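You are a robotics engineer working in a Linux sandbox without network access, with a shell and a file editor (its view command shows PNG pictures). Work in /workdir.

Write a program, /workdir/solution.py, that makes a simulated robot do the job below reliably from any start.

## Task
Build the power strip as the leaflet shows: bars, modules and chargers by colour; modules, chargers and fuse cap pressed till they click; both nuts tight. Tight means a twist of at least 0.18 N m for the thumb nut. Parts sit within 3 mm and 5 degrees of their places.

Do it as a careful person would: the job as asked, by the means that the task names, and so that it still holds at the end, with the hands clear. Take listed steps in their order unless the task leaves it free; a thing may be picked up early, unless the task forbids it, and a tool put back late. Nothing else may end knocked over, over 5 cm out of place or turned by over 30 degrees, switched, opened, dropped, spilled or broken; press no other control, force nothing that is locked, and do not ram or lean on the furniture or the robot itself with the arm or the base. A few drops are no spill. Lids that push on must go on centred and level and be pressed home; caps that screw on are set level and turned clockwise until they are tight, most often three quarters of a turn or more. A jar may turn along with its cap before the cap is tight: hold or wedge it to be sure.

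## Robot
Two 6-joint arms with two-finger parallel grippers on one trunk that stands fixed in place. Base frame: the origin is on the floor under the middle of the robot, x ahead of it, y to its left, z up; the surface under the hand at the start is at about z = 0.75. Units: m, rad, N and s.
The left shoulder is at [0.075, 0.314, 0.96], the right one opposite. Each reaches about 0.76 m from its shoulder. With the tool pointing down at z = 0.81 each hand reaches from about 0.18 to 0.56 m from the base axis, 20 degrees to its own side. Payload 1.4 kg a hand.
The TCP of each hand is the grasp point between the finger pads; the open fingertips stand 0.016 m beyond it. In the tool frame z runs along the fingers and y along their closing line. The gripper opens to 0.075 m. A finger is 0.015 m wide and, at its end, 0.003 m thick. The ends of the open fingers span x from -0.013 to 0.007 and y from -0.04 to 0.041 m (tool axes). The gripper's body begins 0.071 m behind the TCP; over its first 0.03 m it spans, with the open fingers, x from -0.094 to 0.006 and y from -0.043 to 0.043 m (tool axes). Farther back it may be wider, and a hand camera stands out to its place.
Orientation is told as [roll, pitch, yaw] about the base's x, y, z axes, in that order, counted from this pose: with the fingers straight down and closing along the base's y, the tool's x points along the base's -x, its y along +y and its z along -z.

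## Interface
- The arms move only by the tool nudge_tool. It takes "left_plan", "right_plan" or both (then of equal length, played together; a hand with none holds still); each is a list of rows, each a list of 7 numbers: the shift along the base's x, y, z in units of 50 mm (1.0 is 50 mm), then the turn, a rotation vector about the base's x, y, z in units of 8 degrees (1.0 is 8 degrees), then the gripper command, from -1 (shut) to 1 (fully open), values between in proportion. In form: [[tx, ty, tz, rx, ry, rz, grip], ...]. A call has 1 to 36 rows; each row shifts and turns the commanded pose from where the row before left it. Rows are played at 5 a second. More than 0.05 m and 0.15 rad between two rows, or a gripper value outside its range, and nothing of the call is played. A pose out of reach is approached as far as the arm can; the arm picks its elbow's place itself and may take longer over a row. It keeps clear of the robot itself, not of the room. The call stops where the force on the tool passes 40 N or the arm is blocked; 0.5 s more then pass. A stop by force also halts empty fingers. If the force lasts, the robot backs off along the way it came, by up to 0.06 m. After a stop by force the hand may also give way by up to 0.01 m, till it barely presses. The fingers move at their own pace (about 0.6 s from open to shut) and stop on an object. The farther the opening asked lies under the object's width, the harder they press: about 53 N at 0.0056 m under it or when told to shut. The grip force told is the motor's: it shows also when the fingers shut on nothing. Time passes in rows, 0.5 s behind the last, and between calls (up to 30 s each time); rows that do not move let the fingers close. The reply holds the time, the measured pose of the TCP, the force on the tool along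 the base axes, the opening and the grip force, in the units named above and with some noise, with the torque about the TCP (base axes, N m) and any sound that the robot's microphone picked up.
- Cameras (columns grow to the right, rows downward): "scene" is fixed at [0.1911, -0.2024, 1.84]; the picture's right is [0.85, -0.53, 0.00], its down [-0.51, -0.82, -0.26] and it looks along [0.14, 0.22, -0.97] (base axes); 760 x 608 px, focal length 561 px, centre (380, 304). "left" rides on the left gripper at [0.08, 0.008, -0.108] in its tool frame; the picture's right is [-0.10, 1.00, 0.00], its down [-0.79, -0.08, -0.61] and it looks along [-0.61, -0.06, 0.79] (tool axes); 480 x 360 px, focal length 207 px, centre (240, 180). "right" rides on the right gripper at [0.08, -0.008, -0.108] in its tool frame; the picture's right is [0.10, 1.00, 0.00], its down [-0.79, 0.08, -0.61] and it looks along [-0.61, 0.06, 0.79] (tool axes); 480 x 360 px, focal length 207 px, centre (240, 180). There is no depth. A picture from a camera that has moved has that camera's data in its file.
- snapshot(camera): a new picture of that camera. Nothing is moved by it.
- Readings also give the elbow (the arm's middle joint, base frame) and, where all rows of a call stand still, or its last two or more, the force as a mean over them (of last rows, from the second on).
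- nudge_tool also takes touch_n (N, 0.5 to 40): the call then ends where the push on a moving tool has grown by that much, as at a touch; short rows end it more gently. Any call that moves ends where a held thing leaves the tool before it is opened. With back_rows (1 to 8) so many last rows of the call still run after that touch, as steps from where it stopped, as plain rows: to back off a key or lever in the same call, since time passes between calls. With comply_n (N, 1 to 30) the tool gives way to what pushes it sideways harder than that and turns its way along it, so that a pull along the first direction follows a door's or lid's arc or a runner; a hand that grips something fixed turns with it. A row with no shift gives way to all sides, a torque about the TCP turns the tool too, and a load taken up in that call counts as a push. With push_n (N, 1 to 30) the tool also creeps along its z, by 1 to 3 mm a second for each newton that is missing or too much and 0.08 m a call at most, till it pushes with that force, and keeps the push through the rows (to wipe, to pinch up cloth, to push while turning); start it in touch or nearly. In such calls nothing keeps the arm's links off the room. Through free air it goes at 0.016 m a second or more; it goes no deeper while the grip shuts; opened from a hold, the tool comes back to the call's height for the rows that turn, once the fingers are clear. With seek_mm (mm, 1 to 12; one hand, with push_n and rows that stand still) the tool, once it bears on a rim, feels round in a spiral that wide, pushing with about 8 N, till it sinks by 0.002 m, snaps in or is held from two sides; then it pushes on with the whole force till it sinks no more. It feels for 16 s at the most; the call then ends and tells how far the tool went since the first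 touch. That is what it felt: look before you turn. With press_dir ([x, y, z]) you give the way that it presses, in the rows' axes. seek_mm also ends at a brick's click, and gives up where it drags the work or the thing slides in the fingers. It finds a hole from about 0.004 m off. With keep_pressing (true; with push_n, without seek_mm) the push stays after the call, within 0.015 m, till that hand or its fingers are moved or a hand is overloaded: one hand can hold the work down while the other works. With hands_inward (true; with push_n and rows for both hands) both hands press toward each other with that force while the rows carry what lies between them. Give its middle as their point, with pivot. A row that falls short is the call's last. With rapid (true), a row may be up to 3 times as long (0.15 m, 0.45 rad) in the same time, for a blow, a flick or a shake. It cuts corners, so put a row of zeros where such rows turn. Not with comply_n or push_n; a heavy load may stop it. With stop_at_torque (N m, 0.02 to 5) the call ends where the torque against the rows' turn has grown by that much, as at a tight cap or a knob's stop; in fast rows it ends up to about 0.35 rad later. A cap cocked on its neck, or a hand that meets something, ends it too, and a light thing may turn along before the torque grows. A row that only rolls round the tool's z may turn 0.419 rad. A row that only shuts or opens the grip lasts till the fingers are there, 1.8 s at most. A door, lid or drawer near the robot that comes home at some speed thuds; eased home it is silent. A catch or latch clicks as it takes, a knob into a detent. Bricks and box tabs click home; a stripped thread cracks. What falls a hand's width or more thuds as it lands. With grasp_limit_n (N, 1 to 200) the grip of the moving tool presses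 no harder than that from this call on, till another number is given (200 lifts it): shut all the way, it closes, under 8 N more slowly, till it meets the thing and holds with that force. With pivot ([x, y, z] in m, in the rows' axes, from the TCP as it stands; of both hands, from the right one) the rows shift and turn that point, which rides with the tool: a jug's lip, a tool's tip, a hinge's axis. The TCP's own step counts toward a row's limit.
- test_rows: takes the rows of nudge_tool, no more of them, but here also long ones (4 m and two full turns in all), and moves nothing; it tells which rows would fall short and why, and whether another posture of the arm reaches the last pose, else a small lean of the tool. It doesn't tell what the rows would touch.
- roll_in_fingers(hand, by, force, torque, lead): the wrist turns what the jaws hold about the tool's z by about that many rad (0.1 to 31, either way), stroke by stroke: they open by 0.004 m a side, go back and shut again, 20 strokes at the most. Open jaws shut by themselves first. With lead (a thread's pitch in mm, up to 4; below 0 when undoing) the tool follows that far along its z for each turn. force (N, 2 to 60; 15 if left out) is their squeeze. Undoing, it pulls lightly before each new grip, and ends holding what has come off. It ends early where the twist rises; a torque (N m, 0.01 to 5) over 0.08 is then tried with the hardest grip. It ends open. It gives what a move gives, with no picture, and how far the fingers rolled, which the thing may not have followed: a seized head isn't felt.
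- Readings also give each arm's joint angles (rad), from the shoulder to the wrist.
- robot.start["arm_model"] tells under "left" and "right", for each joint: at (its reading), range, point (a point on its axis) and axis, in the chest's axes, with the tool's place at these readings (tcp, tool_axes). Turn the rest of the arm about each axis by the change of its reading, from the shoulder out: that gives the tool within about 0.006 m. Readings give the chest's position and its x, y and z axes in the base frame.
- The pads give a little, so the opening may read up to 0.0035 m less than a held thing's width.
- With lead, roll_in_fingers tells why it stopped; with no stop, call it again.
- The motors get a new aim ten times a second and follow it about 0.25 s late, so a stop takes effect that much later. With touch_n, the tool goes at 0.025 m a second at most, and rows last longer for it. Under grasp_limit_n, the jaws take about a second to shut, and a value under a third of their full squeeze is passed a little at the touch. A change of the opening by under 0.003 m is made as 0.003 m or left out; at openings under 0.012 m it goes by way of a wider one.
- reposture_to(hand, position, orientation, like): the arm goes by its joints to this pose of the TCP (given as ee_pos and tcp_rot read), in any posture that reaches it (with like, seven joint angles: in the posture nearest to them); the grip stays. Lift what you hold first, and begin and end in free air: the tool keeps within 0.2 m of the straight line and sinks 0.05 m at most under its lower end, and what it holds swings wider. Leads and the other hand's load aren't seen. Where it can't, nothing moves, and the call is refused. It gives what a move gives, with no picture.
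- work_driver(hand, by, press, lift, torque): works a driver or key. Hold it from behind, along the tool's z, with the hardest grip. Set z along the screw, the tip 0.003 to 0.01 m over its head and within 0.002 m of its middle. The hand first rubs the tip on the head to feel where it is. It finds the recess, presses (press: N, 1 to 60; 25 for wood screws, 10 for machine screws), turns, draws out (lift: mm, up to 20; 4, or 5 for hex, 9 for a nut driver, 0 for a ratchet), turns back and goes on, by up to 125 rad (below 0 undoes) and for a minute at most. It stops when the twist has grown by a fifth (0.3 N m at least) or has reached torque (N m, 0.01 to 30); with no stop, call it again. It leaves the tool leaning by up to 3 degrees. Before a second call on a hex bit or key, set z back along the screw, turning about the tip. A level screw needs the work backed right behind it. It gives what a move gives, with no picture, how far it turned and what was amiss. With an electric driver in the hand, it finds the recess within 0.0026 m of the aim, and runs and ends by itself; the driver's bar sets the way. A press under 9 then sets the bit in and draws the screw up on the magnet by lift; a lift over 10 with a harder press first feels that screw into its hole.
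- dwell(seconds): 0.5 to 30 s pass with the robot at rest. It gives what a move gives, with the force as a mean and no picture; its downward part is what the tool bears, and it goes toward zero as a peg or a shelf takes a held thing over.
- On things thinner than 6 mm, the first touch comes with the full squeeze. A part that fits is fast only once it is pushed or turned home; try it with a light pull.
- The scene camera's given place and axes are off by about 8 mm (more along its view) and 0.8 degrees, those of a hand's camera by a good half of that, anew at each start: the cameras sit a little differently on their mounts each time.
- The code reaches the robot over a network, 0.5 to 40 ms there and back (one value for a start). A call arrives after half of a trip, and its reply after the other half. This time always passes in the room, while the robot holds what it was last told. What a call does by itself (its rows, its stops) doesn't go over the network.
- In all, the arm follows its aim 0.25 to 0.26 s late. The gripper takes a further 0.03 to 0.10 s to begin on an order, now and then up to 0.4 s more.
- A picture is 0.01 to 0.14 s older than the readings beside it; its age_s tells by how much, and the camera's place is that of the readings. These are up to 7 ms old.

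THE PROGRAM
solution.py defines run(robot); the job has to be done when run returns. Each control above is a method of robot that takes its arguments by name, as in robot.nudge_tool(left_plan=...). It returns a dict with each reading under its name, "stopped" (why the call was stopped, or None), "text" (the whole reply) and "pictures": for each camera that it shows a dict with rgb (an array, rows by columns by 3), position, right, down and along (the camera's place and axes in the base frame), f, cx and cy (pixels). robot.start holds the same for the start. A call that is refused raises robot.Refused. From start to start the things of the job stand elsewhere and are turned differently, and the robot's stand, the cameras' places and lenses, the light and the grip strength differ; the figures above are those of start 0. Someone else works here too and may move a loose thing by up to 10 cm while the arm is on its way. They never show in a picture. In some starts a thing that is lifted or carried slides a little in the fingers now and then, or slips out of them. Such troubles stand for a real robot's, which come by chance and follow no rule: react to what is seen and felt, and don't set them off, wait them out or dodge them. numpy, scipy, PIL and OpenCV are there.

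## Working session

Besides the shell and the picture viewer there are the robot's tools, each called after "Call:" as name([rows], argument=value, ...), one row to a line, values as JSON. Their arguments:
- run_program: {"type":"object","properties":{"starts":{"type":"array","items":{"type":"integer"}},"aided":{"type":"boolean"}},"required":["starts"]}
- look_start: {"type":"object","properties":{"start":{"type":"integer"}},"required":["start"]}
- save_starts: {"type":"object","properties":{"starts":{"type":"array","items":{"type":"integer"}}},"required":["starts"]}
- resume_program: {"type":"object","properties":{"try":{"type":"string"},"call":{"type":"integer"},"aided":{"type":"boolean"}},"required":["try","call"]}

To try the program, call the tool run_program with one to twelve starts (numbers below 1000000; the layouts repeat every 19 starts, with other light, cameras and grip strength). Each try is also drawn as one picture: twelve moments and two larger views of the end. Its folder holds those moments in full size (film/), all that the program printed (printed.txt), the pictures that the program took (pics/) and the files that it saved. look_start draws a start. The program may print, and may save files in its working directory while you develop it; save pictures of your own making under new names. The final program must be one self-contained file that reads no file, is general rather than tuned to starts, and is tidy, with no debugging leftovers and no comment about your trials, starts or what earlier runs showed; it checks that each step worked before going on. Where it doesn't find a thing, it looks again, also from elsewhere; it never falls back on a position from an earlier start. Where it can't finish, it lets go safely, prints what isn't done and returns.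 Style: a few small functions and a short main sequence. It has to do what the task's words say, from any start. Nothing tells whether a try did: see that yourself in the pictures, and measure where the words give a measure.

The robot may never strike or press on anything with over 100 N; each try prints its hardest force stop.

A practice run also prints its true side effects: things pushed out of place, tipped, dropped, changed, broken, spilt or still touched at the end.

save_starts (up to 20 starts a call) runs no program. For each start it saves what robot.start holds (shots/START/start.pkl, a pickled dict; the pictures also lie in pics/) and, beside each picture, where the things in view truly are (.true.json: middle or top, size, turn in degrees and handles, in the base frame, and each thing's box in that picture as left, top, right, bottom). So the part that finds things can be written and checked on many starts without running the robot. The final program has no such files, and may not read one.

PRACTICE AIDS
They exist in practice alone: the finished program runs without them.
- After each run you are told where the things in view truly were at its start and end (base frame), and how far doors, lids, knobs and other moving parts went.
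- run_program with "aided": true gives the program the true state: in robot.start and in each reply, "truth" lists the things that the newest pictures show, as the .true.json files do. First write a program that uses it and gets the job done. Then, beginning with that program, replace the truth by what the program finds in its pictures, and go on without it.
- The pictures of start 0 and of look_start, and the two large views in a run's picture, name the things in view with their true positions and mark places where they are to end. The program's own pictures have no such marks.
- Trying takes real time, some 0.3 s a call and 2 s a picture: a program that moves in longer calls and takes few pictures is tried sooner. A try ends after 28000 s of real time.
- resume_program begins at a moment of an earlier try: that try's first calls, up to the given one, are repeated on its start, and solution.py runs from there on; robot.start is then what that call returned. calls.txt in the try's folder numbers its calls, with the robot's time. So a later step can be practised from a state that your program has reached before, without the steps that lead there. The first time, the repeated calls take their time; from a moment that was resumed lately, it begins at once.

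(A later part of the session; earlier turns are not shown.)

```bash
cd /workdir && cat src/k_skills.py src/y_job.py src/z_main.py src/z_final.py src/dbg.py
```

```text
# ---------------------------------------------------------------- picking up and setting down

def backed(hand, height):
    """A tool pose drawn up along the fingers' faces."""
    return moved(hand, unit(Z - hand[2, 1] * hand[:3, 1]) * height)


def park(rig, arm):
    if not arm.held and size(gap(arm.where(), lookout(arm, *PARKED))[:3]) > 0.04:
        rig.follow(arm, route(rig.world, arm, lookout(arm, *PARKED)))


def travel(rig, arm, T):
    park(rig, rig.arms[arm.side > 0])
    rig.follow(arm, route(rig.world, arm, T), rest=2)


def distance(part, point):
    inside = apply(inv(part.where()), point)
    return size(inside - np.clip(inside, part.shape.low, part.shape.high))


def slips(part):
    """How a part may have moved since it was last seen: it slides down and swings between the fingers, or is nudged on the table."""
    if isinstance(part.parent, Arm):
        slide = np.r_[part.parent.where()[2, :3] * [4 * MM, 0, 4 * MM], 0, 0, 0]
        swing = carried(PAD, part.local)[:, 4] * 6 * DEG
        return [np.diag(doubt((2 if part.long else 0.8, 0.3, 1.5), 0.5) ** 2) + np.outer(slide, slide) + np.outer(swing, swing)]
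    return [] if part.parent else [np.diag(doubt((4, 4, 0), (0, 0, 1.5 if part.long else 6)) ** 2)]


def look(rig, arm, *wanted):
    """Measures the wanted things and those near a hand in a new picture. Gives those that are where they should be."""
    view, world = rig.view(arm), rig.world
    near = [p for p in world.parts if p.kind != "leaflet" and (p in wanted or distance(p, arm.where()[:3, 3]) < 0.08)]
    seen = [p for p in sorted(near, key=lambda p: p is not arm.held) if (world.see(arm, view, p, slips(p)) or 0) >= p.proof]
    return seen + [part.parent for part in seen]


def sunk(world, part):
    """A part's pose, lowered onto whatever lies under it."""
    return raised(part.where(), -max(Relief(world, [part]).room(part.where()[None], part.shape.points, 0)[0], 0))


def find_again(rig, part):
    """Looks for a part around where it was last, then from ever more places."""
    last, views = sunk(rig.world, part), []
    posts = [(arm, lookout(arm, *place)) for arm in rig.arms for place in other_lookouts()]
    posts.sort(key=lambda post: size(post[1][:3, 3] - last[:3, 3]))
    part.shape, part.inspected = SHAPES[part.name], False
    for group, reach in ((posts[:4], 0.14), (posts[4:8], 0.3), (posts[8:], 2.0)):
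        for arm, T in sorted(group, key=lambda post: post[0].side):
            travel(rig, arm, T)
            views.append(rig.view(arm))
        if identify(rig, views, part, size(GRID - last[:2, 3]) < reach):
            return
    with rig.world.looking_back():
        if not settle_on(rig.world, views, part, [(last, doubt(mm, mm)) for mm in (2, 5, 10)], part.proof):
            raise Trouble("it was not found")


def inspect(rig, arm, part):
    """Makes sure, from near by, that a part does not lie in a way that only looks alike."""
    part.inspected, before = True, part.where()
    guesses = [(T, lying_doubt(part, 4, 4)) for T in lookalikes(part, before)]
    if len(guesses) > 1 and not part.long:
        views, known = [rig.view(arm)], rig.world.saved()
        if not settle_on(rig.world, views, part, guesses) or size(gap(part.where(), before)[3:]) < 1:
            return rig.world.restore(known)
        raise Trouble("it lies another way round")


def gape(world, part, hand, width):
    """How far the fingers can open around a part."""
    relief = Relief(world, [part])
    fitting = [extra for extra, margin in GAPES if relief.room(hand[None], fingers_at(width + extra), margin)[0] > 0]
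    return min(width + max(fitting, default=GAPES[-1][0] + MM), OPEN)


def let_go(rig, arm, part):
    arm.held = None
    rig.grip(arm, gape(rig.world, part, arm.where(), arm.width + MM))
    rig.line(arm, backed(arm.where(), 0.045))


def approach(rig, arm, part, grasp, width):
    """Brings the open fingers around a part, looking at it on the way."""
    tips = apply(part.where() @ grasp, fingers_at(width + 0.025))[:, 2].min()
    clear = apply(part.where(), part.shape.corners)[:, 2].max() - tips + 6 * MM
    arm.opening = min(width + 0.025, OPEN)
    travel(rig, arm, backed(part.where() @ grasp, clear + 0.02))
    if not part.inspected:
        inspect(rig, arm, part)
    for _ in range(2):
        if part not in look(rig, arm, part):
            rig.world.forget(part)
            raise Trouble("it is not where it was")
        arm.opening = gape(rig.world, part, part.where() @ grasp, width)
        rig.reach(arm, backed(part.where() @ grasp, clear), 1.5 * MM)
    rig.reach(arm, part.where() @ grasp, 1.2 * MM)
    if clear < 11 * MM:
        rig.line(arm, part.where() @ grasp, press=5, learn=0)


def holds(arm):
    return arm.held and arm.width > max(arm.held_width - 5 * MM, 0.8 * MM)


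def lift(rig, arm):
    """Draws the held part up, ever harder if it sticks, and then out from under the robot's chest."""
    top = raised(arm.where(), 0.03)
    for pull in (0, 3, 6, 10, 15, 21):
        rig.line(arm, top, 0.006, press=-pull, learn=0)
        if arm.where()[2, 3] > top[2, 3] - 0.014:
            break
    else:
        raise Trouble("it is stuck")
    under = CHEST[:, 0].max() + 0.025 - apply(arm.held.where(), arm.held.shape.corners)[:, 0].min()
    if under > 0 or pull:
        rig.line(arm, moved(arm.where(), X * max(under, 0)))


def pick(rig, arm, part, taken, held, width):
    world, giver, tips = rig.world, part.parent, not np.allclose(taken, held)
    part.taken = part.where() @ taken
    approach(rig, arm, part, taken, width)
    look(rig, arm); told(part)  #D
    part.home = part.home if giver in rig.arms else part.where()
    for squeeze in (6,) if tips else (15,) if width == 18 * MM else (15, 200) if part.long else (200,):
        rig.grip(arm, 0, squeeze)
    if not max(width - 4 * MM, MM) < arm.width < width + 4 * MM:
        raise Trouble("the fingers did not close on it")
    world.attach(part, arm, doubt((0.5, 4, 0.5), (40 if tips else 3, 1, 5)))
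    world.expect(part, inv(held), doubt((50, 0.5, 50), (1, 50, 1)))
    arm.held, arm.held_width = part, width
    if giver in rig.arms:
        let_go(rig, giver, part)
    else:
        lift(rig, arm)
    if tips:
        rig.grip(arm, 0)
    if part not in look(rig, arm, part) and not (part.long and holds(arm)):
        raise Trouble("it is not held as it should be")
    told(part); note("in hand", gap(part.local, inv(held)), arm.width)  #D


def free_stops(rig, part):
    """Poses at which a small part can be left on the table: where it lies, or where other parts lay."""
    fallen = part.parent is None and part.tipped()
    if part.long or part.kind == "fuse" and not fallen:
        return []
    rest = lying(part.shape, pose(axes=part.where()[:3, :3])) if fallen else usual_rests(part)[-1]
    spots = rig.spots + [part.where()[:2, 3]] * (part.parent is None)
    stops = np.array([pose([*spot, 0]) @ turned(Z, yaw) @ rest for spot in spots for yaw in range(0, 360, 15)])
    return list(stops[Relief(rig.world, [part]).room(stops, part.shape.points[::3], 4) > -MM])


def set_down(rig, arm, T):
    part = arm.held
    travel(rig, arm, raised(T, 0.02) @ inv(part.local))
    look(rig, arm)
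    rig.reach(arm, raised(T, 5 * MM) @ inv(part.local), 1.5 * MM)
    rig.line(arm, T @ inv(part.local), 0.004, press=1.5, learn=0)
    part.shape = SHAPES[part.name]
    rig.world.put(part, None, T, lying_doubt(part, 3, 4))
    let_go(rig, arm, part)


def offer(rig, part):
    """Lifts a bar that lies flat by its edges and holds it up tilted, so that the other hand can take it by its faces."""
    T = part.where()
    side = 1 if T[1, 3] > 0 else -1
    lying_ahead = turned(Z, 90 * np.sign(T[1, 0]) - heading(T[:3, 0])) @ pose(axes=T[:3, :3])
    meeting = pose([0.35, -0.06 * side, 0.87]) @ turned(Z, -50 * side) @ turned(Y, -45) @ lying_ahead
    arm, grasp, _ = cheapest_way(rig.world, part, Grasps(part, [45 * side * np.sign(T[1, 0])]), [meeting], [])
    pick(rig, arm, part, *grasp)
    travel(rig, arm, meeting @ inv(part.local))
    return Grasps(part, [-10 * side * np.sign(T[1, 0])])


def put_away(rig, arm):
    """Sets the held part down where it came from or on a free spot, or else right where it is."""
    part = arm.held
    stops = np.array([part.home, *free_stops(rig, part)])
    hands = stops @ inv(part.local)
    costs = reach_costs(arm, hands, 0.02) + crowd_costs(Relief(rig.world, [part]), hands, np.full(len(hands), arm.width))
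    set_down(rig, arm, stops[costs.argmin()] if np.isfinite(costs.min()) else sunk(rig.world, part))


def free_hands(rig, for_good=False):
    """Empties the hands after trouble. On its way to its seat, a part that cannot be left on the table is kept for another try."""
    for arm in rig.arms:
        part = arm.held
        if holds(arm):
            rig.world.attach(part, arm, slips(part)[0])
            look(rig, arm, part)
            if for_good or part.seat is None or free_stops(rig, part):
                put_away(rig, arm)
        elif part or arm.opening == 0:
            if part:
                rig.world.attach(part, None, doubt(1, 1))
                rig.world.forget(part)
            let_go(rig, arm, part)


# ---------------------------------------------------------------- putting in place

# For each kind: its height in place, how far above that it meets a rim, and is past it (mm), and the pushes that seat it (N).
CLICK = [14, 22, 29, 34, 34]
TIGHT = 0.36
FITS = {"bar": (17, 20, 4, [5]), "deck": (28, 41, 31, [4]), "module": (33.1, 4, 2, CLICK), "block": (33, 36, 28, [4]),
        "plate": (53, 16, 3, [6]), "nut": (61.4, 7.6, 2.5, [2]), "fuse": (49, 16, 14.5, [14, 22, 30, 30]), "cap": (61, 12, 3, CLICK),
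        "charger": (61.4, 16, 12.5, CLICK)}


def seats(part, end=0):
    """The poses on the chassis at which a part is in its place."""
    colour = "black" if part.kind in ("fuse", "cap") else part.name.split()[0]
    x, y = (0, BARS[colour]) if part.kind == "bar" else (BAYS.get(colour, end * STUD), 0)
    yaws = range(0, 360, {"deck": 360, "nut": 15, "fuse": 15, "cap": 15}.get(part.kind, 180))
    rolls = (0, 180) if part.kind == "bar" else (0,)
    return [shifted(x, y, FITS[part.kind][0]) @ turned(Z, yaw) @ turned(X, roll) for yaw in yaws for roll in rolls]


def offset(rig, part, seat):
    return gap(inv(rig.chassis.where()) @ part.where(), seat)


def holding_at(rig, part, seat, step):
    """The tool pose that holds a part this step away from its seat."""
    return rig.chassis.where() @ moved(seat, np.array(step)) @ inv(part.local)


def post_watcher(rig, arm, part, seat):
    """Brings the free hand's camera to where it sees a part go into its seat from the side."""
    place, worker = (rig.chassis.where() @ seat)[:3, 3], apply(holding_at(rig, part, seat, Z * 0), BULK_POINTS)
    y = arm.side * max(place[1] * arm.side + (0.22 if part.long else 0.17), (worker[:, 1] * arm.side).max() + 0.1, -0.02)
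    posts = np.array([hand_pose([place[0] + 0.03 - pitch * 2 * MM, y, 0.89], -10 * arm.side, pitch) for pitch in (5, 15, 25, 35)])
    travel(rig, arm, posts[reach_costs(arm, posts).argmin()])
    return arm


def watch_strip(rig, eyes):
    """Makes sure that the strip is where it was, or finds where it has been moved."""
    before = rig.world.saved()
    for spread in (0, 10, 30, 60):
        rig.world.loosen(rig.chassis, doubt((spread, spread, 0), (0, 0, spread / 10)))
        if all(rig.chassis in look(rig, eye, rig.chassis) for eye in eyes[::-1]):
            return
        rig.world.restore(before)
    if not any(rig.chassis in look(rig, eye, rig.chassis) for eye in eyes):
        raise Trouble("the chassis is not where it was")


def height_over(rig, part, seat):
    """How far a part's higher end is over its seat."""
    step = offset(rig, part, seat)
    return step[2] + abs(step[4]) * 0.135 * part.long


def press_home(rig, arm, eyes, seat, pushes):
    """Pushes the held part down ever harder. Tells whether it snapped in or, if it is not meant to, got all the way down."""
    rig.heard = ""
    rig.line(arm, holding_at(rig, arm.held, seat, Z * 0), 0.005, press=1, learn=0)
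    note("  off", offset(rig, arm.held, seat))  #D
    for push in pushes:
        rig.follow(arm, [arm.q], rest=3, press=push, learn=0)
        if "snap" in rig.heard:
            break
    for ease in (3, 0.5)[push < 10:]:
        rig.follow(arm, [arm.q], press=ease, learn=0)
    rig.world.loosen(rig.chassis, doubt((1, 1, 0), (0, 0, 0.3)))
    for eye in eyes * (pushes is not CLICK):
        look(rig, eye, arm.held, rig.chassis)
    note("PRESSED", "snap" in rig.heard, push, offset(rig, arm.held, seat))  #D
    return "snap" in rig.heard if pushes is CLICK else height_over(rig, arm.held, seat) < 4 * MM


def work_in(rig, arm, eyes, seat):
    """Lowers the held part into its seat; where it lands on a rim, it hops to a new spot, ever farther out."""
    part, misses, stalls, presses = arm.held, 0, 0, 0
    _, rim, depth, pushes = FITS[part.kind]
    while misses < 25 and presses < 8:
        for eye in eyes:
            look(rig, eye, part, rig.chassis)
        height = height_over(rig, part, seat)
        inside = height < (depth + min(0.4 * misses, 2.5)) * MM
        if inside and press_home(rig, arm, eyes, seat, pushes):
            return
        blocked = bool(inside or stalls > 1 or stalls and arm.force[2] > 1.8)
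        misses, stalls, presses = misses + blocked, 0 if blocked else stalls, presses + inside
        slopes = rig.world.relative(part, rig.chassis)[1][:2]
        stride = np.linalg.cholesky(slopes @ rig.world.cov @ slopes.T / 6 + np.eye(2) * (0.27 * MM) ** 2)
        aside = stride @ [np.cos(2.4 * misses), np.sin(2.4 * misses)] * np.sqrt(max(misses + 2 * presses - 2, 0))
        drop = max((4 + 3 * stalls) * MM, 0.6 * (height - rim * MM))
        levels = height + np.r_[np.array([6, 6, 3, 0] * blocked) * MM, -drop / 2, -drop]
        rig.follow(arm, arm.joints_for([holding_at(rig, part, seat, [*aside, level]) for level in levels]),
                   learn=0.5 if height - drop > (rim + 2) * MM else np.array([0.4, 0.4, 0, 0, 0, 0.4]) * (not stalls))
        stalls = stalls + 1 if height_over(rig, part, seat) > height - MM else 0
        note("  off", round(height * 1e3, 1), offset(rig, part, seat), aside * 1e3, blocked, arm.force)  #D
    raise Trouble("it does not go in")


def fit(rig, arm, part, seat):
    """Puts the held part into its seat, lets go, and checks that it has stayed there."""
    travel(rig, arm, holding_at(rig, part, seat, Z * (FITS[part.kind][1] + 25) * MM))
    eyes = [arm, post_watcher(rig, rig.arms[arm.side > 0], part, seat)]
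    if part.kind == "bar":
        part.shape, part.measured_in = SHADED_BAR, None
    keep("over " + part.name, rig)  #D
    watch_strip(rig, eyes)
    work_in(rig, arm, eyes, seat)
    rig.world.attach(part, rig.chassis, doubt(1.5, 2))
    let_go(rig, arm, part)
    seen = any([part in look(rig, eye, part) for eye in eyes])
    note("PLACED", part.name, seen, offset(rig, part, seat)); told(part); told(rig.chassis)  #D
    if FITS[part.kind][3] is not CLICK and not (seen and offset(rig, part, seat)[2] < 4 * MM):
        raise Trouble("it does not sit in its place")
    rig.world.expect(part, seat, doubt((1, 0.5, 1), (0.3, 0.3, 30)) if part.kind in ("nut", "fuse", "cap") else doubt((1, 0.5, 0.3), (0.3, 0.3, 1)))
    part.fitted = True


def twist_home(rig, arm):
    """Twists ever harder; tells whether what is held withstands the twist of a tight nut."""
    for twist in np.arange(0.5, 1.5, 0.1):
        rig.follow(arm, [arm.q], rest=2, press=2, twist=twist, learn=0)
        if arm.twist > TIGHT:
            return True
    return False


def tighten(rig, nut):
    """Screws a nut down by quarter turns till it is tight."""
    stroke = np.array([turned(Z, -angle) for angle in np.arange(0, 106, 7.5)])
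    grasps = np.array([shifted(z=8) @ turned(Z, yaw) @ turned(Y, -pitch) @ DOWN @ inv(PAD)
                       for yaw in np.arange(22.5, 360, 45) for pitch in range(-10, 41, 5)])
    costs = np.array([reach_costs(arm, nut.where() @ stroke[:, None] @ grasps, 0.01).clip(0, 99).mean(0) for arm in rig.arms])
    arm, grasp = rig.arms[costs.min(1).argmin()], grasps[costs.min(0).argmin()]
    approach(rig, arm, nut, grasp, 26.4 * MM)
    joints, opening = arm.joints_for(nut.where() @ stroke[:13] @ grasp), arm.opening
    rig.world.put(nut, rig.chassis, raised(nut.seat, -4 * MM), doubt((0.5, 0.5, 2), (0.3, 0.3, 15)))
    for _ in range(50):
        rig.grip(arm, 0)
        nut.strokes += 1
        if rig.follow(arm, joints[1:], press=2, learn=0, stop_at_torque=0.15) and twist_home(rig, arm):
            rig.follow(arm, [arm.q], learn=0)
            note("TIGHT", _, arm.twist)  #D
            if nut.strokes < 12:
                raise Trouble("it jams on its thread")
            return let_go(rig, arm, nut)
        rig.grip(arm, opening)
        rig.follow(arm, joints[size(joints - arm.q).argmin()::-1], learn=0.3)
    nut.fitted = False
    raise Trouble("it does not get tight")


def fetch(rig, part, places):
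    """Takes a part up so that it can be brought to one of its places, if need be by way of spots from where it can be taken better."""
    part.seat, part.fitted = None, False
    for _ in range(4):
        grasps = offer(rig, part) if part.kind == "bar" and part.tipped() else Grasps(part)
        stops = free_stops(rig, part)
        arm, grasp, index = cheapest_way(rig.world, part, grasps, [rig.chassis.where() @ seat for seat in places], stops)
        pick(rig, arm, part, *grasp)
        if index < len(places):
            return places[index]
        set_down(rig, arm, stops[index - len(places)])
    raise Trouble("it cannot be taken the right way round")


# ---------------------------------------------------------------- the job

ATTEMPTS = 6


def leaflet_steps(rig):
    """Each part with its places, in the leaflet's order; parts of one kind go from left to right."""
    leftward, steps = np.sign(rig.chassis.where()[1, 0]), []
    for kind in FITS:
        parts = sorted([part for part in rig.kit if part.kind == kind], key=lambda part: -part.where()[1, 3] * (kind != "bar"))
        ends = (leftward, -leftward) if kind in ("block", "nut") else repeat(0)
        steps += sorted(zip(parts, map(seats, parts, ends)), key=lambda step: -leftward * step[1][0][0, 3])
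    return steps


def install(rig, part, places):
    """Does what is still to be done for one part: find it, fetch it, fit it and, if it is a nut, tighten it."""
    try:
        if part not in rig.world.parts:
            find_again(rig, part)
        if not (part.fitted and size(offset(rig, part, part.seat)[:2]) < 5 * MM):
            if part.parent not in rig.arms:
                part.seat = fetch(rig, part, places)
            fit(rig, part.parent, part, part.seat)
        if part.kind == "nut":
            tighten(rig, part)
    except Trouble:
        part.failed.append(part.taken)
        raise


def attempt(rig, name, step, *details):
    """Tries a step till it has worked, and tells whether it did."""
    for _ in range(ATTEMPTS):
        try:
            free_hands(rig)
            step(rig, *details)
            return True
        except Trouble as trouble:
            print(f"{name}: {trouble}")
            note("TROUBLE", name, trouble); keep("trouble", rig)  #D
    return False


def withdraw(rig):
    free_hands(rig, for_good=True)
    for arm in sorted(rig.arms, key=lambda arm: -arm.where()[2, 3]):
        park(rig, arm)


def run(robot):
    robot = Spy(robot)
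    try:
        if _STATE: rig, = revive(robot, _STATE)
        else:
            rig = Rig(robot); assert attempt(rig, 'survey', take_stock); rig.steps = leaflet_steps(rig); keep('stock', rig); note('MISSING', [p.name for p in rig.kit if p not in rig.world.parts])
        while rig.steps:
            part, places = rig.steps[0]
            note('===== install', part.name)
            if not attempt(rig, part.name, install, part, places): break
            rig.steps.pop(0); keep(part.name, rig)
        attempt(rig, 'hands', withdraw)
        print('left', len(rig.steps), rig.steps[:1] and rig.steps[0][0].name)
    except Exception as e:
        import traceback; note(traceback.format_exc()); print('EXC', repr(e)[:200])
def run(robot):
    rig = Rig(robot)
    if attempt(rig, "survey", take_stock):
        steps = leaflet_steps(rig)
        while steps and attempt(rig, steps[0][0].name, install, *steps[0]):
            steps.pop(0)
        print("Not done: " + ", ".join(part.name for part, _ in steps) if steps else "The power strip is built.")
    else:
        print("Not done: the whole power strip.")
    if not attempt(rig, "hands", withdraw):
        print("Not done: the hands are not clear.")
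import pickle, copy
_LOG = []
_TW = []
_SHOTS = []
np.set_printoptions(precision=1, suppress=True, linewidth=200)
def note(*a):
    if not _LOG: _LOG.append(open('log.txt', 'w'))
    a = [(x / doubt(1, 1)) if isinstance(x, np.ndarray) and x.shape == (6,) else round(float(x), 4) if isinstance(x, (float, np.floating)) else x for x in a]
    print(*a, file=_LOG[0], flush=True)
_CALLS = [0]
_TRUTH = {}
class Spy:
    def __init__(s, r): s.r = r; s.start = r.start; s.Refused = r.Refused
    def __getattr__(s, n):
        def f(**k):
            _CALLS[0] += 1
            r = getattr(s.r, n)(**k)
            if 'truth' in r: _TRUTH['t'] = r['truth']
            return r
        return f
def played(arm, rows, options, reply):
    extra = [l for l in reply['text'].split('\n') if not l.startswith(('left_', 'right_', 'chest', 'clock', 'left joints', 'right joints'))]
    note('#%d' % _CALLS[0], reply['clock'], arm.name[0], len(rows), options or '', 'at', arm.where()[:3, 3] * 1e3, 'lag', gap(arm.aim, arm.reading)[:3] * 1e3, 'F', arm.force, 'w', arm.width * 1e3, *(['T', arm.twist, 'lagz', gap(arm.aim, arm.reading)[5] / DEG] if _TW else []), *extra)
def shot(rig, arm, picture):
    w = rig.world
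    _SHOTS.append(dict(call=_CALLS[0], arm=arm.name, pic={**picture, 'rgb': cv2.imencode('.png', picture['rgb'])[1]}, truth=_TRUTH.get('t'), cov=w.cov.astype(np.float64),
        arms=[{k: copy.copy(v) if k != 'held' else (w.parts.index(v) if v else None) for k, v in a.__dict__.items()} for a in w.arms],
        parts=[dict(name=p.name, local=p.local.copy(), slot=p.slot, parent=None if p.parent is None else (w.arms + w.parts).index(p.parent)) for p in w.parts]))
    note('#%d' % _CALLS[0], 'shot', len(_SHOTS) - 1, arm.name)
    with open('shots.pkl', 'ab') as f: pickle.dump(_SHOTS[-1], f)
    _SHOTS[-1] = None


import io, base64
class _P(pickle.Pickler):
    def persistent_id(s, o):
        if isinstance(o, type) and globals().get(o.__name__) is o and o.__module__ == World.__module__: return ('g', o.__name__)
        if o is SHADED_BAR: return ('g', 'SHADED_BAR')
        if isinstance(o, Shape): return ('s', [k for k, v in SHAPES.items() if v is o][0])
        if isinstance(o, Spy): return ('r', 0)
def keep(name, *state):
    with open('state_%d_%s.pkl' % (_CALLS[0], name.replace(' ', '_')), 'wb') as f: _P(f).dump((_CALLS[0], state))
    import resource; note('KEEP', _CALLS[0], name, 'RSS', resource.getrusage(resource.RUSAGE_SELF).ru_maxrss // 1024, 'cpu', round(time.process_time()))
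def revive(robot, data):
    class U(pickle.Unpickler):
        def persistent_load(s, p): return globals()[p[1]] if p[0] == 'g' else SHAPES[p[1]] if p[0] == 's' else robot
    _CALLS[0], state = U(io.BytesIO(data)).load()
    return state
_NM = {'strip chassis': 'chassis', 'module deck': 'deck', 'fuse module': 'black module', 'lamp module': 'grey module', 'usb module': 'green module', 'cartridge fuse': 'fuse'}
def _nm(n): return _NM.get(n, n.replace(' bus', '').replace(' socket', '').replace(' test', ''))
def told(part):
    c = apply(part.where(), (part.shape.low + part.shape.high) / 2)
    m = sorted([t for t in _TRUTH.get('t') or [] if _nm(t['name']) == part.name], key=lambda t: size(c - t['centre']))
    note('  TRUE', part.name, 'est', c * 1e3, round(heading(part.where()[:3, 0]), 1), 'true', {k: v for k, v in m[0].items() if k not in ('name', 'box')} if m else None)
```

```bash
cd /workdir && export OMP_NUM_THREADS=1 && python3 build.py && python3 -c "import solution" && free -m && cat src/a_geo.py src/e_arm.py src/f_world.py src/g_motion.py
```

```text
               total        used        free      shared  buff/cache   available
Mem:            3984         355        3417          13         437        3629
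Swap:              0           0           0
import time  #D
from contextlib import contextmanager
from functools import lru_cache
from itertools import product, repeat

import cv2
import numpy as np
from scipy import fft
from scipy.spatial import ConvexHull
from scipy.spatial.transform import Rotation

MM, DEG = 1e-3, np.pi / 180
TABLE = 0.75
X, Y, Z = np.eye(3)


# ---------------------------------------------------------------- poses

def turn(vector):
    return cv2.Rodrigues(np.array(vector, float))[0]


def turn_vector(matrix):
    return Rotation.from_matrix(matrix).as_rotvec()


def pose(place=(0, 0, 0), axes=np.eye(3)):
    T = np.eye(4)
    T[:3, :3], T[:3, 3] = axes, place
    return T


def turned(axis, degrees):
    return pose(axes=turn(axis * degrees * DEG))


def shifted(x=0.0, y=0.0, z=0.0):
    """A shift given in millimetres."""
    return pose(np.array([x, y, z]) * MM)


def inv(T):
    return pose(-T[:3, :3].T @ T[:3, 3], T[:3, :3].T)


def apply(T, points):
    return points @ T[:3, :3].T + T[:3, 3]


def moved(T, step):
    """T shifted by step[:3] and turned about its own origin by step[3:], along the parent's axes."""
    return pose(T[:3, 3] + step[:3], turn(step[3:]) @ T[:3, :3] if len(step) > 3 else T[:3, :3])


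def many_moved(T, steps):
    poses = np.tile(T, (len(steps), 1, 1))
    poses[:, :3, 3] += steps[:, :3]
    poses[:, :3, :3] = Rotation.from_rotvec(steps[:, 3:]).as_matrix() @ T[:3, :3]
    return poses


def gap(T, origin):
    """The step that moves origin to T."""
    return np.r_[T[:3, 3] - origin[:3, 3], turn_vector(T[:3, :3] @ origin[:3, :3].T)]


def size(v):
    return np.linalg.norm(v, axis=-1)


def unit(v):
    return v / np.maximum(size(v), 1e-12)[..., None]


def heading(v):
    return np.arctan2(v[1], v[0]) / DEG


def cross_matrix(v):
    return np.array([[0, -v[2], v[1]], [v[2], 0, -v[0]], [-v[1], v[0], 0]])


def carried(origin, place):
    """How a step of a frame at origin moves a frame at place that rides on it."""
    matrix = np.eye(6)
    matrix[:3, 3:] = cross_matrix(origin[:3, 3] - place[:3, 3])
    return matrix


def both(axes):
    return np.kron(np.eye(2), axes)


def doubt(mm, degrees):
    """Standard deviations of a pose."""
    return np.r_[np.ones(3) * mm * MM, np.ones(3) * degrees * DEG]


# ---------------------------------------------------------------- arms

DOWN = pose(axes=np.diag([-1.0, 1.0, -1.0]))
UPPER_ARM, FOREARM, ELBOW_BEND, WRIST = 0.264, np.hypot(0.245, 0.06), np.arctan2(0.06, 0.245), 0.074
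WRIST_TO_TOOL = np.array([0.044, 0, 0.1663])
JOINT_LOW, JOINT_HIGH = np.array([[-2.0, -1.0, 0.45, -1.535, -1.535, -2.059], [2.0, 2.059, 2.75, 1.535, 1.535, 2.059]])
FRICTION, STIFFNESS = np.array([0.13, 0.35, 0.3, 0.25, 0.25, 0.27]) * DEG, np.array([80, 80, 80, 10, 10, 10])
OPEN = 0.075


def forward(side, q):
    """Tool pose for the joint angles, which all count about the base's positive axes when the tool hangs down."""
    elbow, pitch = q[1] + q[2] - ELBOW_BEND, q[1] + q[2] + q[3] - np.pi
    out = 0.02 + UPPER_ARM * np.sin(q[1]) + FOREARM * np.sin(elbow) - WRIST * np.sin(pitch)
    up = UPPER_ARM * np.cos(q[1]) + FOREARM * np.cos(elbow) - WRIST * np.cos(pitch)
    axes = turn(Z * q[0]) @ turn(Y * pitch) @ turn(X * q[4]) @ turn(Z * q[5]) @ DOWN[:3, :3]
    return pose(axes @ WRIST_TO_TOOL + [0.06 + out * np.cos(q[0]), 0.3 * side + out * np.sin(q[0]), 0.96 + up], axes)


def backward(side, T):
    """Joint angles for one or many tool poses; beyond its reach the arm comes out stretched."""
    wrist = T[..., :3, 3] - T[..., :3, :3] @ WRIST_TO_TOOL - [0.06, 0.3 * side, 0.96]
    heading = np.arctan2(wrist[..., 1], wrist[..., 0])
    cos, sin, axes = np.cos(heading)[..., None], np.sin(heading)[..., None], T[..., :3, :3] @ DOWN[:3, :3]
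    ahead, left = cos * axes[..., 0, :] + sin * axes[..., 1, :], cos * axes[..., 1, :] - sin * axes[..., 0, :]
    pitch = np.arctan2(ahead[..., 2], axes[..., 2, 2])
    out, up = size(wrist[..., :2]) - 0.02 + WRIST * np.sin(pitch), wrist[..., 2] + WRIST * np.cos(pitch)
    bend = np.arccos(np.clip((out ** 2 + up ** 2 - UPPER_ARM ** 2 - FOREARM ** 2) / (2 * UPPER_ARM * FOREARM), -1, 0.996))
    shoulder = np.arctan2(out, up) - np.arctan2(FOREARM * np.sin(bend), UPPER_ARM + FOREARM * np.cos(bend))
    return np.stack([heading, shoulder, bend + ELBOW_BEND, pitch - shoulder - bend - ELBOW_BEND + np.pi,
                     np.arcsin(np.clip(-left[..., 2], -1, 1)), np.arctan2(left[..., 0], left[..., 1])], -1)


def joint_room(q):
    return np.minimum(q - JOINT_LOW, JOINT_HIGH - q).min(-1)


def hand_pose(place, yaw=0.0, pitch=0.0, roll=0.0):
    """Fingers down, then pitched so that they point away from the camera's side, then turned; in degrees."""
    return pose(place) @ turned(Z, yaw) @ turned(X, roll) @ turned(Y, -pitch) @ DOWN


class Arm:
    """An arm's readings, and its estimated errors: of its base, joint zeros, sag, play and tool, and a passing rest."""
    ERRORS = np.r_[doubt((3, 5, 6), 0.6), np.array([0.6, 0.8, 0.8, 3.5, 1.5, 1.8, 0.5, 0.5, 0.5, 0.05]) * DEG,
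                   doubt((0.7, 0.7, 2), 0.3), doubt(0.9, 0.2)]

    def __init__(self, name, start):
        self.name, self.side = name, 1 if name == "left" else -1
        self.error, self.play, self.q, self.slot = np.zeros(len(self.ERRORS)), 0.0, np.zeros(6), None
        self.read(start)
        picture = start["pictures"][name]
        axes = Rotation.from_matrix(np.c_[picture["right"], picture["down"], picture["along"]]).as_matrix()
        self.mount = inv(self.reading) @ pose(picture["position"], axes)
        self.aim, self.trim, self.opening, self.held, self.held_width = self.reading, np.zeros(6), OPEN, None, 0.0

    def read(self, reply):
        axes = Rotation.from_euler("xyz", reply[self.name + "_tcp_rot"]).as_matrix()
        self.reading = pose(reply[self.name + "_ee_pos"], axes) @ DOWN
        q = backward(self.side, self.reading)
        self.play, self.q = np.clip(self.play + (q[0] - self.q[0]) / (0.15 * DEG), -1, 1), q
        self.width = reply[self.name + "_gripper_width"]
        self.force = np.array(reply.get(self.name + "_mean force", reply[self.name + "_ft_force"]))
        self.twist = reply[self.name + "_ft_torque"][2]

    def bent(self, q, e):
        """How far the joints truly stand from their readings."""
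        q1, q2, q3, q4 = np.moveaxis(q[..., 1:5], -1, 0)
        return e[6:12] + np.stack(np.broadcast_arrays(-(0.12 * DEG + e[15]) * self.play, DEG + e[12] * (np.sin(q1) - 0.7), 0,
                                                      (0.7 * DEG + e[13]) * np.sin(q1 + q2 + q3), -(0.9 * DEG + e[14]) * np.sin(q4), 0), -1)

    def base(self, e):
        foot = pose([0.06, 0.3 * self.side, 0.92])
        return moved(foot, np.r_[0, 0, 0, e[3:6] - Y * 1.2 * DEG]) @ inv(foot)

    def shift(self, q, e, sense):
        """The shift that offsets most of the wrist's error; it fades as the elbow straightens."""
        full = e[:3] + X * 0.21 * e[9]
        out = full[0] * np.cos(q[..., 0]) + full[1] * np.sin(q[..., 0])
        most = 0.017 * (q[..., 2] - ELBOW_BEND - sense * np.sign(out) * 4 * DEG)
        return full * np.clip(most / (np.abs(out) + 1e-9), 0, 1)[..., None]

    def where(self, q=None, error=None):
        """Where the tool truly is at these joint readings."""
        q, e = self.q if q is None else q, self.error if error is None else error
        T = self.base(e) @ forward(self.side, q + self.bent(q, e)) @ moved(np.eye(4), e[16:22])
        return moved(T, e[22:] + np.r_[self.shift(q, e, 1), 0, 0, 0])

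    def joints_for(self, poses):
        """The joint readings at which the tool truly has this pose, or each of these."""
        e, poses = self.error, np.array(poses)
        poses[..., :3, 3] -= e[22:25]
        poses[..., :3, :3] = turn(-e[25:]) @ poses[..., :3, :3]
        poses = inv(self.base(e)) @ poses @ inv(moved(np.eye(4), e[16:22]))
        poses[..., :3, 3] -= self.shift(backward(self.side, poses), e, -1)
        q = backward(self.side, poses)
        return q - self.bent(q - self.bent(q, e), e)

    def strain(self, wrench):
        """How far the soft joints must be aimed ahead for the tool to exert this force and torque."""
        return np.array([gap(forward(self.side, self.q + 1e-5 * e), forward(self.side, self.q)) for e in np.eye(6)]) / 1e-5 @ wrench / STIFFNESS

    def slopes(self, count):
        slopes, here = np.zeros((6, count)), self.where()
        nudged = np.array([self.where(error=self.error + 1e-5 * e) for e in np.eye(len(self.error))])
        spins = nudged[:, :3, :3] @ here[:3, :3].T
        slopes[:, self.slot] = np.c_[nudged[:, :3, 3] - here[:3, 3], spins[:, [2, 0, 1], [1, 2, 0]]].T / 1e-5
        return slopes

    def absorb(self, step):
        self.error = self.error + step

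    def hand(self):
        """The gripper's shapes in the tool's frame."""
        return [(PALM, np.eye(4))] + [(FINGERS[side], pose(Y * side * self.width / 2)) for side in ENDS]


def finger_edges(view, width, mount):
    counts = (size(np.diff(FINGER_OUTLINE, axis=0)) / MM).astype(int) + 2
    pairs = list(zip(FINGER_OUTLINE, FINGER_OUTLINE[1:], counts))
    points = np.vstack([a + (b - a) * (np.arange(n)[:, None] + 0.5) / n for a, b, n in pairs]) + Y * width / 2
    tangents = np.vstack([np.tile(b - a, (n, 1)) for a, b, n in pairs])
    points, tangents = np.vstack([points, points * [1, -1, 1]]), np.vstack([-tangents, tangents * [1, -1, 1]])
    across = unit(np.cross(apply(inv(mount), points), tangents @ mount[:3, :3])[:, :2])
    return Edges(view, points, across, np.tile([0.5, 0, 0], (len(points), 1)))


def fit_mount(shots, told):
    """The camera's true place on the hand, from pictures of the fingers at several openings, and how well it fits."""
    spread = doubt(6, 0.5)
    draws = np.random.default_rng(2).normal(size=(4000, 6)) * doubt(6, 0.01)
    poses = np.linalg.inv(many_moved(told, draws))
    mount = inv(poses[np.argmax(sum(finger_edges(view, width, told).scores(poses, 3.0) for view, width in shots))])
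    for reach in (6, 5, 4, 3, 2, 2, 1.5, 1.5):
        found = [finger_edges(view, width, mount).offsets(inv(mount), reach) for view, width in shots]
        offset, weight, slope = map(np.concatenate, zip(*found))
        slope = -slope @ both(mount[:3, :3].T) @ carried(mount, np.eye(4))
        weight = 3 * weight / (1 + (3 * offset / reach) ** 2)
        mount = moved(mount, np.linalg.solve(slope.T @ (slope * weight[:, None]) + np.diag(spread ** -2),
                                             slope.T @ (weight * offset) + gap(told, mount) / spread ** 2))
    return mount, np.mean((weight > 0) & (np.abs(offset) < 0.8))


# ---------------------------------------------------------------- what is known

class Part:
    """A thing, with its pose on its parent: the table (None), the chassis or an arm."""

    def __init__(self, name):
        self.name, self.kind, self.shape = name, name.split()[-1], SHAPES[name]
        self.parent, self.local, self.slot, self.measured_in = None, np.eye(4), None, None
        self.long, self.proof = self.shape.high[0] > 0.06, 0.35 if name.startswith("white") else 0.5
        self.home, self.taken, self.seat, self.failed = None, np.eye(4), None, []
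        self.inspected, self.fitted, self.strokes = False, False, 0

    def where(self):
        return self.parent.where() @ self.local if self.parent else self.local

    def tipped(self):
        return abs(self.where()[2, 2]) < 0.5

    def slopes(self, count):
        above = self.parent.where() if self.parent else np.eye(4)
        slopes = carried(above, self.where()) @ self.parent.slopes(count) if self.parent else np.zeros((6, count))
        slopes[:, self.slot] = both(above[:3, :3])
        return slopes

    def absorb(self, step):
        self.local = moved(self.local, step)


class World:
    """A Kalman filter over the errors of both arms and the poses of all parts."""

    def __init__(self, start):
        self.cov, self.parts = np.zeros((0, 0)), []
        self.arms = [self.enrol(Arm(name, start), Arm.ERRORS) for name in ("left", "right")]

    def enrol(self, item, spread):
        item.slot = len(self.cov) + np.arange(len(spread))
        self.cov = np.pad(self.cov, (0, len(spread)))
        self.cov[item.slot, item.slot] = spread ** 2
        return item

    def add(self, name):
        return self.enrol(Part(name), np.zeros(6))

    def loosen(self, item, spread, keep=1.0):
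        """Makes a part's pose, or an arm's passing error, less certain by standard deviations or by a covariance."""
        slot = item.slot[-6:]
        self.cov[slot] *= keep
        self.cov[:, slot] *= keep
        self.cov[np.ix_(slot, slot)] += np.diag(spread ** 2) if spread.ndim == 1 else spread

    def put(self, part, parent, local, spread):
        self.forget(part)
        self.parts.append(part)
        part.parent, part.local = parent, local
        self.loosen(part, spread, keep=0)

    def forget(self, part):
        self.parts = [other for other in self.parts if other is not part]

    def relative(self, part, frame, offset=np.eye(4)):
        """A part's pose seen from a frame (an arm, a part or the table), and its slopes over the filter's state."""
        origin, T, slopes = frame.where() if frame else np.eye(4), part.where(), part.slopes(len(self.cov))
        if frame:
            slopes = slopes - carried(origin, T) @ frame.slopes(len(self.cov))
        return inv(origin @ offset) @ T, both((origin @ offset)[:3, :3].T) @ slopes

    def attach(self, part, parent, spread):
        change = np.eye(len(self.cov))
        part.local, change[part.slot] = self.relative(part, parent)
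        part.parent, part.measured_in, self.cov = parent, None, change @ self.cov @ change.T
        self.loosen(part, spread)

    def correct(self, slopes, information, pull):
        gain = self.cov @ slopes.T @ np.linalg.inv(np.eye(6) + information @ slopes @ self.cov @ slopes.T)
        self.cov = self.cov - gain @ information @ slopes @ self.cov
        self.cov = (self.cov + self.cov.T) / 2
        for item in self.arms + self.parts:
            item.absorb((gain @ pull)[item.slot])

    def expect(self, part, local, spread):
        """Takes in that a part must lie near this pose on its parent."""
        self.correct(np.eye(len(self.cov))[part.slot], np.diag(spread ** -2), gap(local, part.local) / spread ** 2)

    def read(self, reply):
        for arm in self.arms:
            before, force = arm.reading, arm.force
            arm.read(reply)
            way = size(gap(arm.reading, before) * [1, 1, 1, 0.2, 0.2, 0.2]) + abs(arm.force[2] - force[2]) * MM
            keep = np.exp(-way / 0.08)
            arm.error[-6:] *= keep
            self.loosen(arm, Arm.ERRORS[-6:] * np.sqrt(1 - keep ** 2 + min(way / (5 * MM), 0.3)), keep)

    def saved(self):
        return self.cov.copy(), [arm.error.copy() for arm in self.arms], [(p, p.parent, p.local) for p in self.parts]

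    def restore(self, saved):
        self.cov, self.parts = saved[0].copy(), [part for part, _, _ in saved[2]]
        for arm, error in zip(self.arms, saved[1]):
            arm.error = error.copy()
        for part, parent, local in saved[2]:
            part.parent, part.local = parent, local

    def postures(self):
        return [(arm.reading, arm.q, arm.play, arm.width) for arm in self.arms]

    def recall(self, postures):
        """Sets the arms as they stood at another moment, to use a picture from then."""
        for arm, posture in zip(self.arms, postures):
            arm.reading, arm.q, arm.play, arm.width = posture
            arm.error[-6:] = 0
            self.loosen(arm, Arm.ERRORS[-6:], keep=0)

    @contextmanager
    def looking_back(self):
        now = self.postures()
        yield
        self.recall(now)

    def hint(self, arm, part, T, spread):
        """Takes in that a part shows near T as reckoned by this arm."""
        local, slopes = self.relative(part, arm)
        self.correct(slopes, np.diag(spread ** -2), gap(inv(arm.where()) @ T, local) / spread ** 2)

    def scene(self, camera, without=None):
        """All shapes with their poses in a camera's frame."""
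        hands = [(shape, arm.where() @ T) for arm in self.arms for shape, T in arm.hand()]
        return [(shape, inv(camera) @ T) for shape, T in hands + [(p.shape, p.where()) for p in self.parts if p is not without]]

    def see(self, arm, view, part, slips=()):
        """Updates a part from a picture and gives the share of its edges found; None where it is out of sight.

        Slips are covariances of further ways it may have moved, taken on only where they fit the picture clearly better."""
        T, slopes = self.relative(part, arm, arm.mount)
        others = self.scene(arm.where() @ arm.mount, part)
        edges = visible_edges(view, part.shape, T, others)
        if len(edges.points) < min(len(part.shape.points) / 30, 60):
            return None
        spread, own = slopes @ self.cov @ slopes.T, slopes[:, part.slot]
        range_error = T[:3, 3] * size(T[:3, 3]) / view.focal / np.ptp(part.shape.body, axis=0).max()
        floor = np.diag(doubt(0.12, 0.04) ** 2) + np.pad(np.outer(range_error, range_error), (0, 3))
        steady, share, evidence = fit_shape(view, part.shape, T, spread + floor, others)
        taken = np.zeros(6)
        for slip in slips if share < 0.85 else ():
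            slipped, other, found = fit_shape(view, part.shape, T, spread + floor + own @ slip @ own.T, others)
            shift = ((view.pixels(apply(slipped, edges.points)) - view.pixels(apply(steady, edges.points))) * edges.across).sum(1)
            if other > share + 0.08 and (part.parent is None or share < part.proof or np.abs(shift).max() > 2):
                share, evidence, taken = other, found, slip
        if share >= part.proof and (part.measured_in is not arm or taken.any()):
            part.measured_in = arm if part.parent is arm else part.measured_in
            self.loosen(part, taken)
            soften = np.linalg.inv(np.eye(6) + evidence[0] @ floor)
            self.correct(slopes, soften @ evidence[0], soften @ evidence[1])
        note("see", arm.name, part.name, len(edges.points), round(share, 2), taken.any(), gap(self.relative(part, arm, arm.mount)[0], T))  #D
        return share


# ---------------------------------------------------------------- moving

class Trouble(Exception):
    """A step did not work."""


def lerp(start, end, stride, swing=6 * DEG):
    """Poses along the straight way, without its start."""
    step = gap(end, start)
    count = int(max(1, np.ceil(size(step[:3]) / stride), np.ceil(size(step[3:]) / swing)))
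    return [moved(start, step * (k + 1) / count) for k in range(count)]


class Rig:
    """The robot together with what is known of its surroundings."""

    def __init__(self, robot):
        self.robot, self.world = robot, World(robot.start)
        self.arms, self.chassis, self.blank = self.world.arms, self.world.add("chassis"), self.world.saved()
        self.heard, self.kit, self.spots = "", [], []

    def play(self, arm, aims, rest=1, **options):
        """Sends the arm's aim through these poses, then rests for some rows. Gives why it stopped early, if it did."""
        grip = float(np.clip(2 * arm.opening / OPEN - 1, -1, 1))
        steps = [gap(b, a) / doubt(50, 8) for a, b in zip([arm.aim] + aims, aims)] + [np.zeros(6)] * rest
        rows = [[*map(float, step.round(5)), grip] for step in steps]
        for first in range(0, len(rows), 36):
            try:
                reply = self.robot.nudge_tool(**{arm.name + "_plan": rows[first:first + 36]}, **options)
            except self.robot.Refused as refusal:
                arm.aim = ([arm.aim] + aims)[:first + 1][-1]
                raise Trouble(f"a move was refused: {refusal}")
            self.world.read(reply)
            self.heard += reply["text"]
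            short = reply["stopped"] or "out of reach" in reply["text"]
            if short:
                break
        arm.aim, arm.trim = (arm.reading, np.zeros(6)) if short else (([arm.aim] + aims)[-1], arm.trim)
        played(arm, rows, options, reply)  #D
        return reply["stopped"]

    def follow(self, arm, joints, rest=1, press=0.0, twist=0.0, learn=0.5, **stop):
        """Moves through these joint angles, aiming ahead by what friction takes, a downward push (N) and a clockwise twist (N m).

        Tells whether it ended early at a stop that was asked for."""
        aims, way, strain = [arm.aim], 0, arm.strain(np.r_[-press * Z, -twist * Z])
        for before, q in zip([arm.q, *joints], joints):
            way = np.clip(way + (q - before) / (0.5 * FRICTION), -1, 1)
            aims += lerp(aims[-1], moved(forward(arm.side, q + way * FRICTION + strain), arm.trim), 0.012 if press else 0.049, 0.149)
        stopped = self.play(arm, aims[1:], rest, **stop)
        if stopped and not stop:
            raise Trouble("the arm was stopped")
        arm.trim = np.clip(arm.trim + learn * gap(forward(arm.side, joints[-1]), arm.reading), -doubt(20, 5), doubt(20, 5))
        return bool(stopped)

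    def line(self, arm, T, stride=0.012, **options):
        self.follow(arm, arm.joints_for(lerp(arm.where(), T, stride)), **options)

    def reach(self, arm, T, tolerance=0.8 * MM):
        """Moves straight to a pose, and corrects what is left."""
        for allowed in tolerance * np.array([1, 1, 1, 1.3, 1.7, 2.5]):
            if size(gap(T, arm.where()) * [1, 1, 0.5, 0.05, 0.05, 0.05]) < allowed:
                return
            self.line(arm, T)
            note("  miss", gap(arm.where(), T))  #D
        raise Trouble("the hand cannot get there")

    def swing(self, arm, T, rest=1):
        """Moves by the joints."""
        goal = arm.joints_for(T)
        count = int(np.abs((goal - arm.q) * [2, 2, 2, 1.3, 1.3, 1]).max() / 0.12) + 1
        self.follow(arm, np.linspace(arm.q, goal, count + 1)[1:], rest)

    def grip(self, arm, opening, squeeze=200):
        arm.opening = opening
        self.play(arm, [], 2, grasp_limit_n=squeeze)

    def view(self, arm):
        picture = self.robot.snapshot(camera=arm.name)["pictures"][arm.name]
        shot(self, arm, picture)  #D
        return View(picture, arm, self.world.postures())
```

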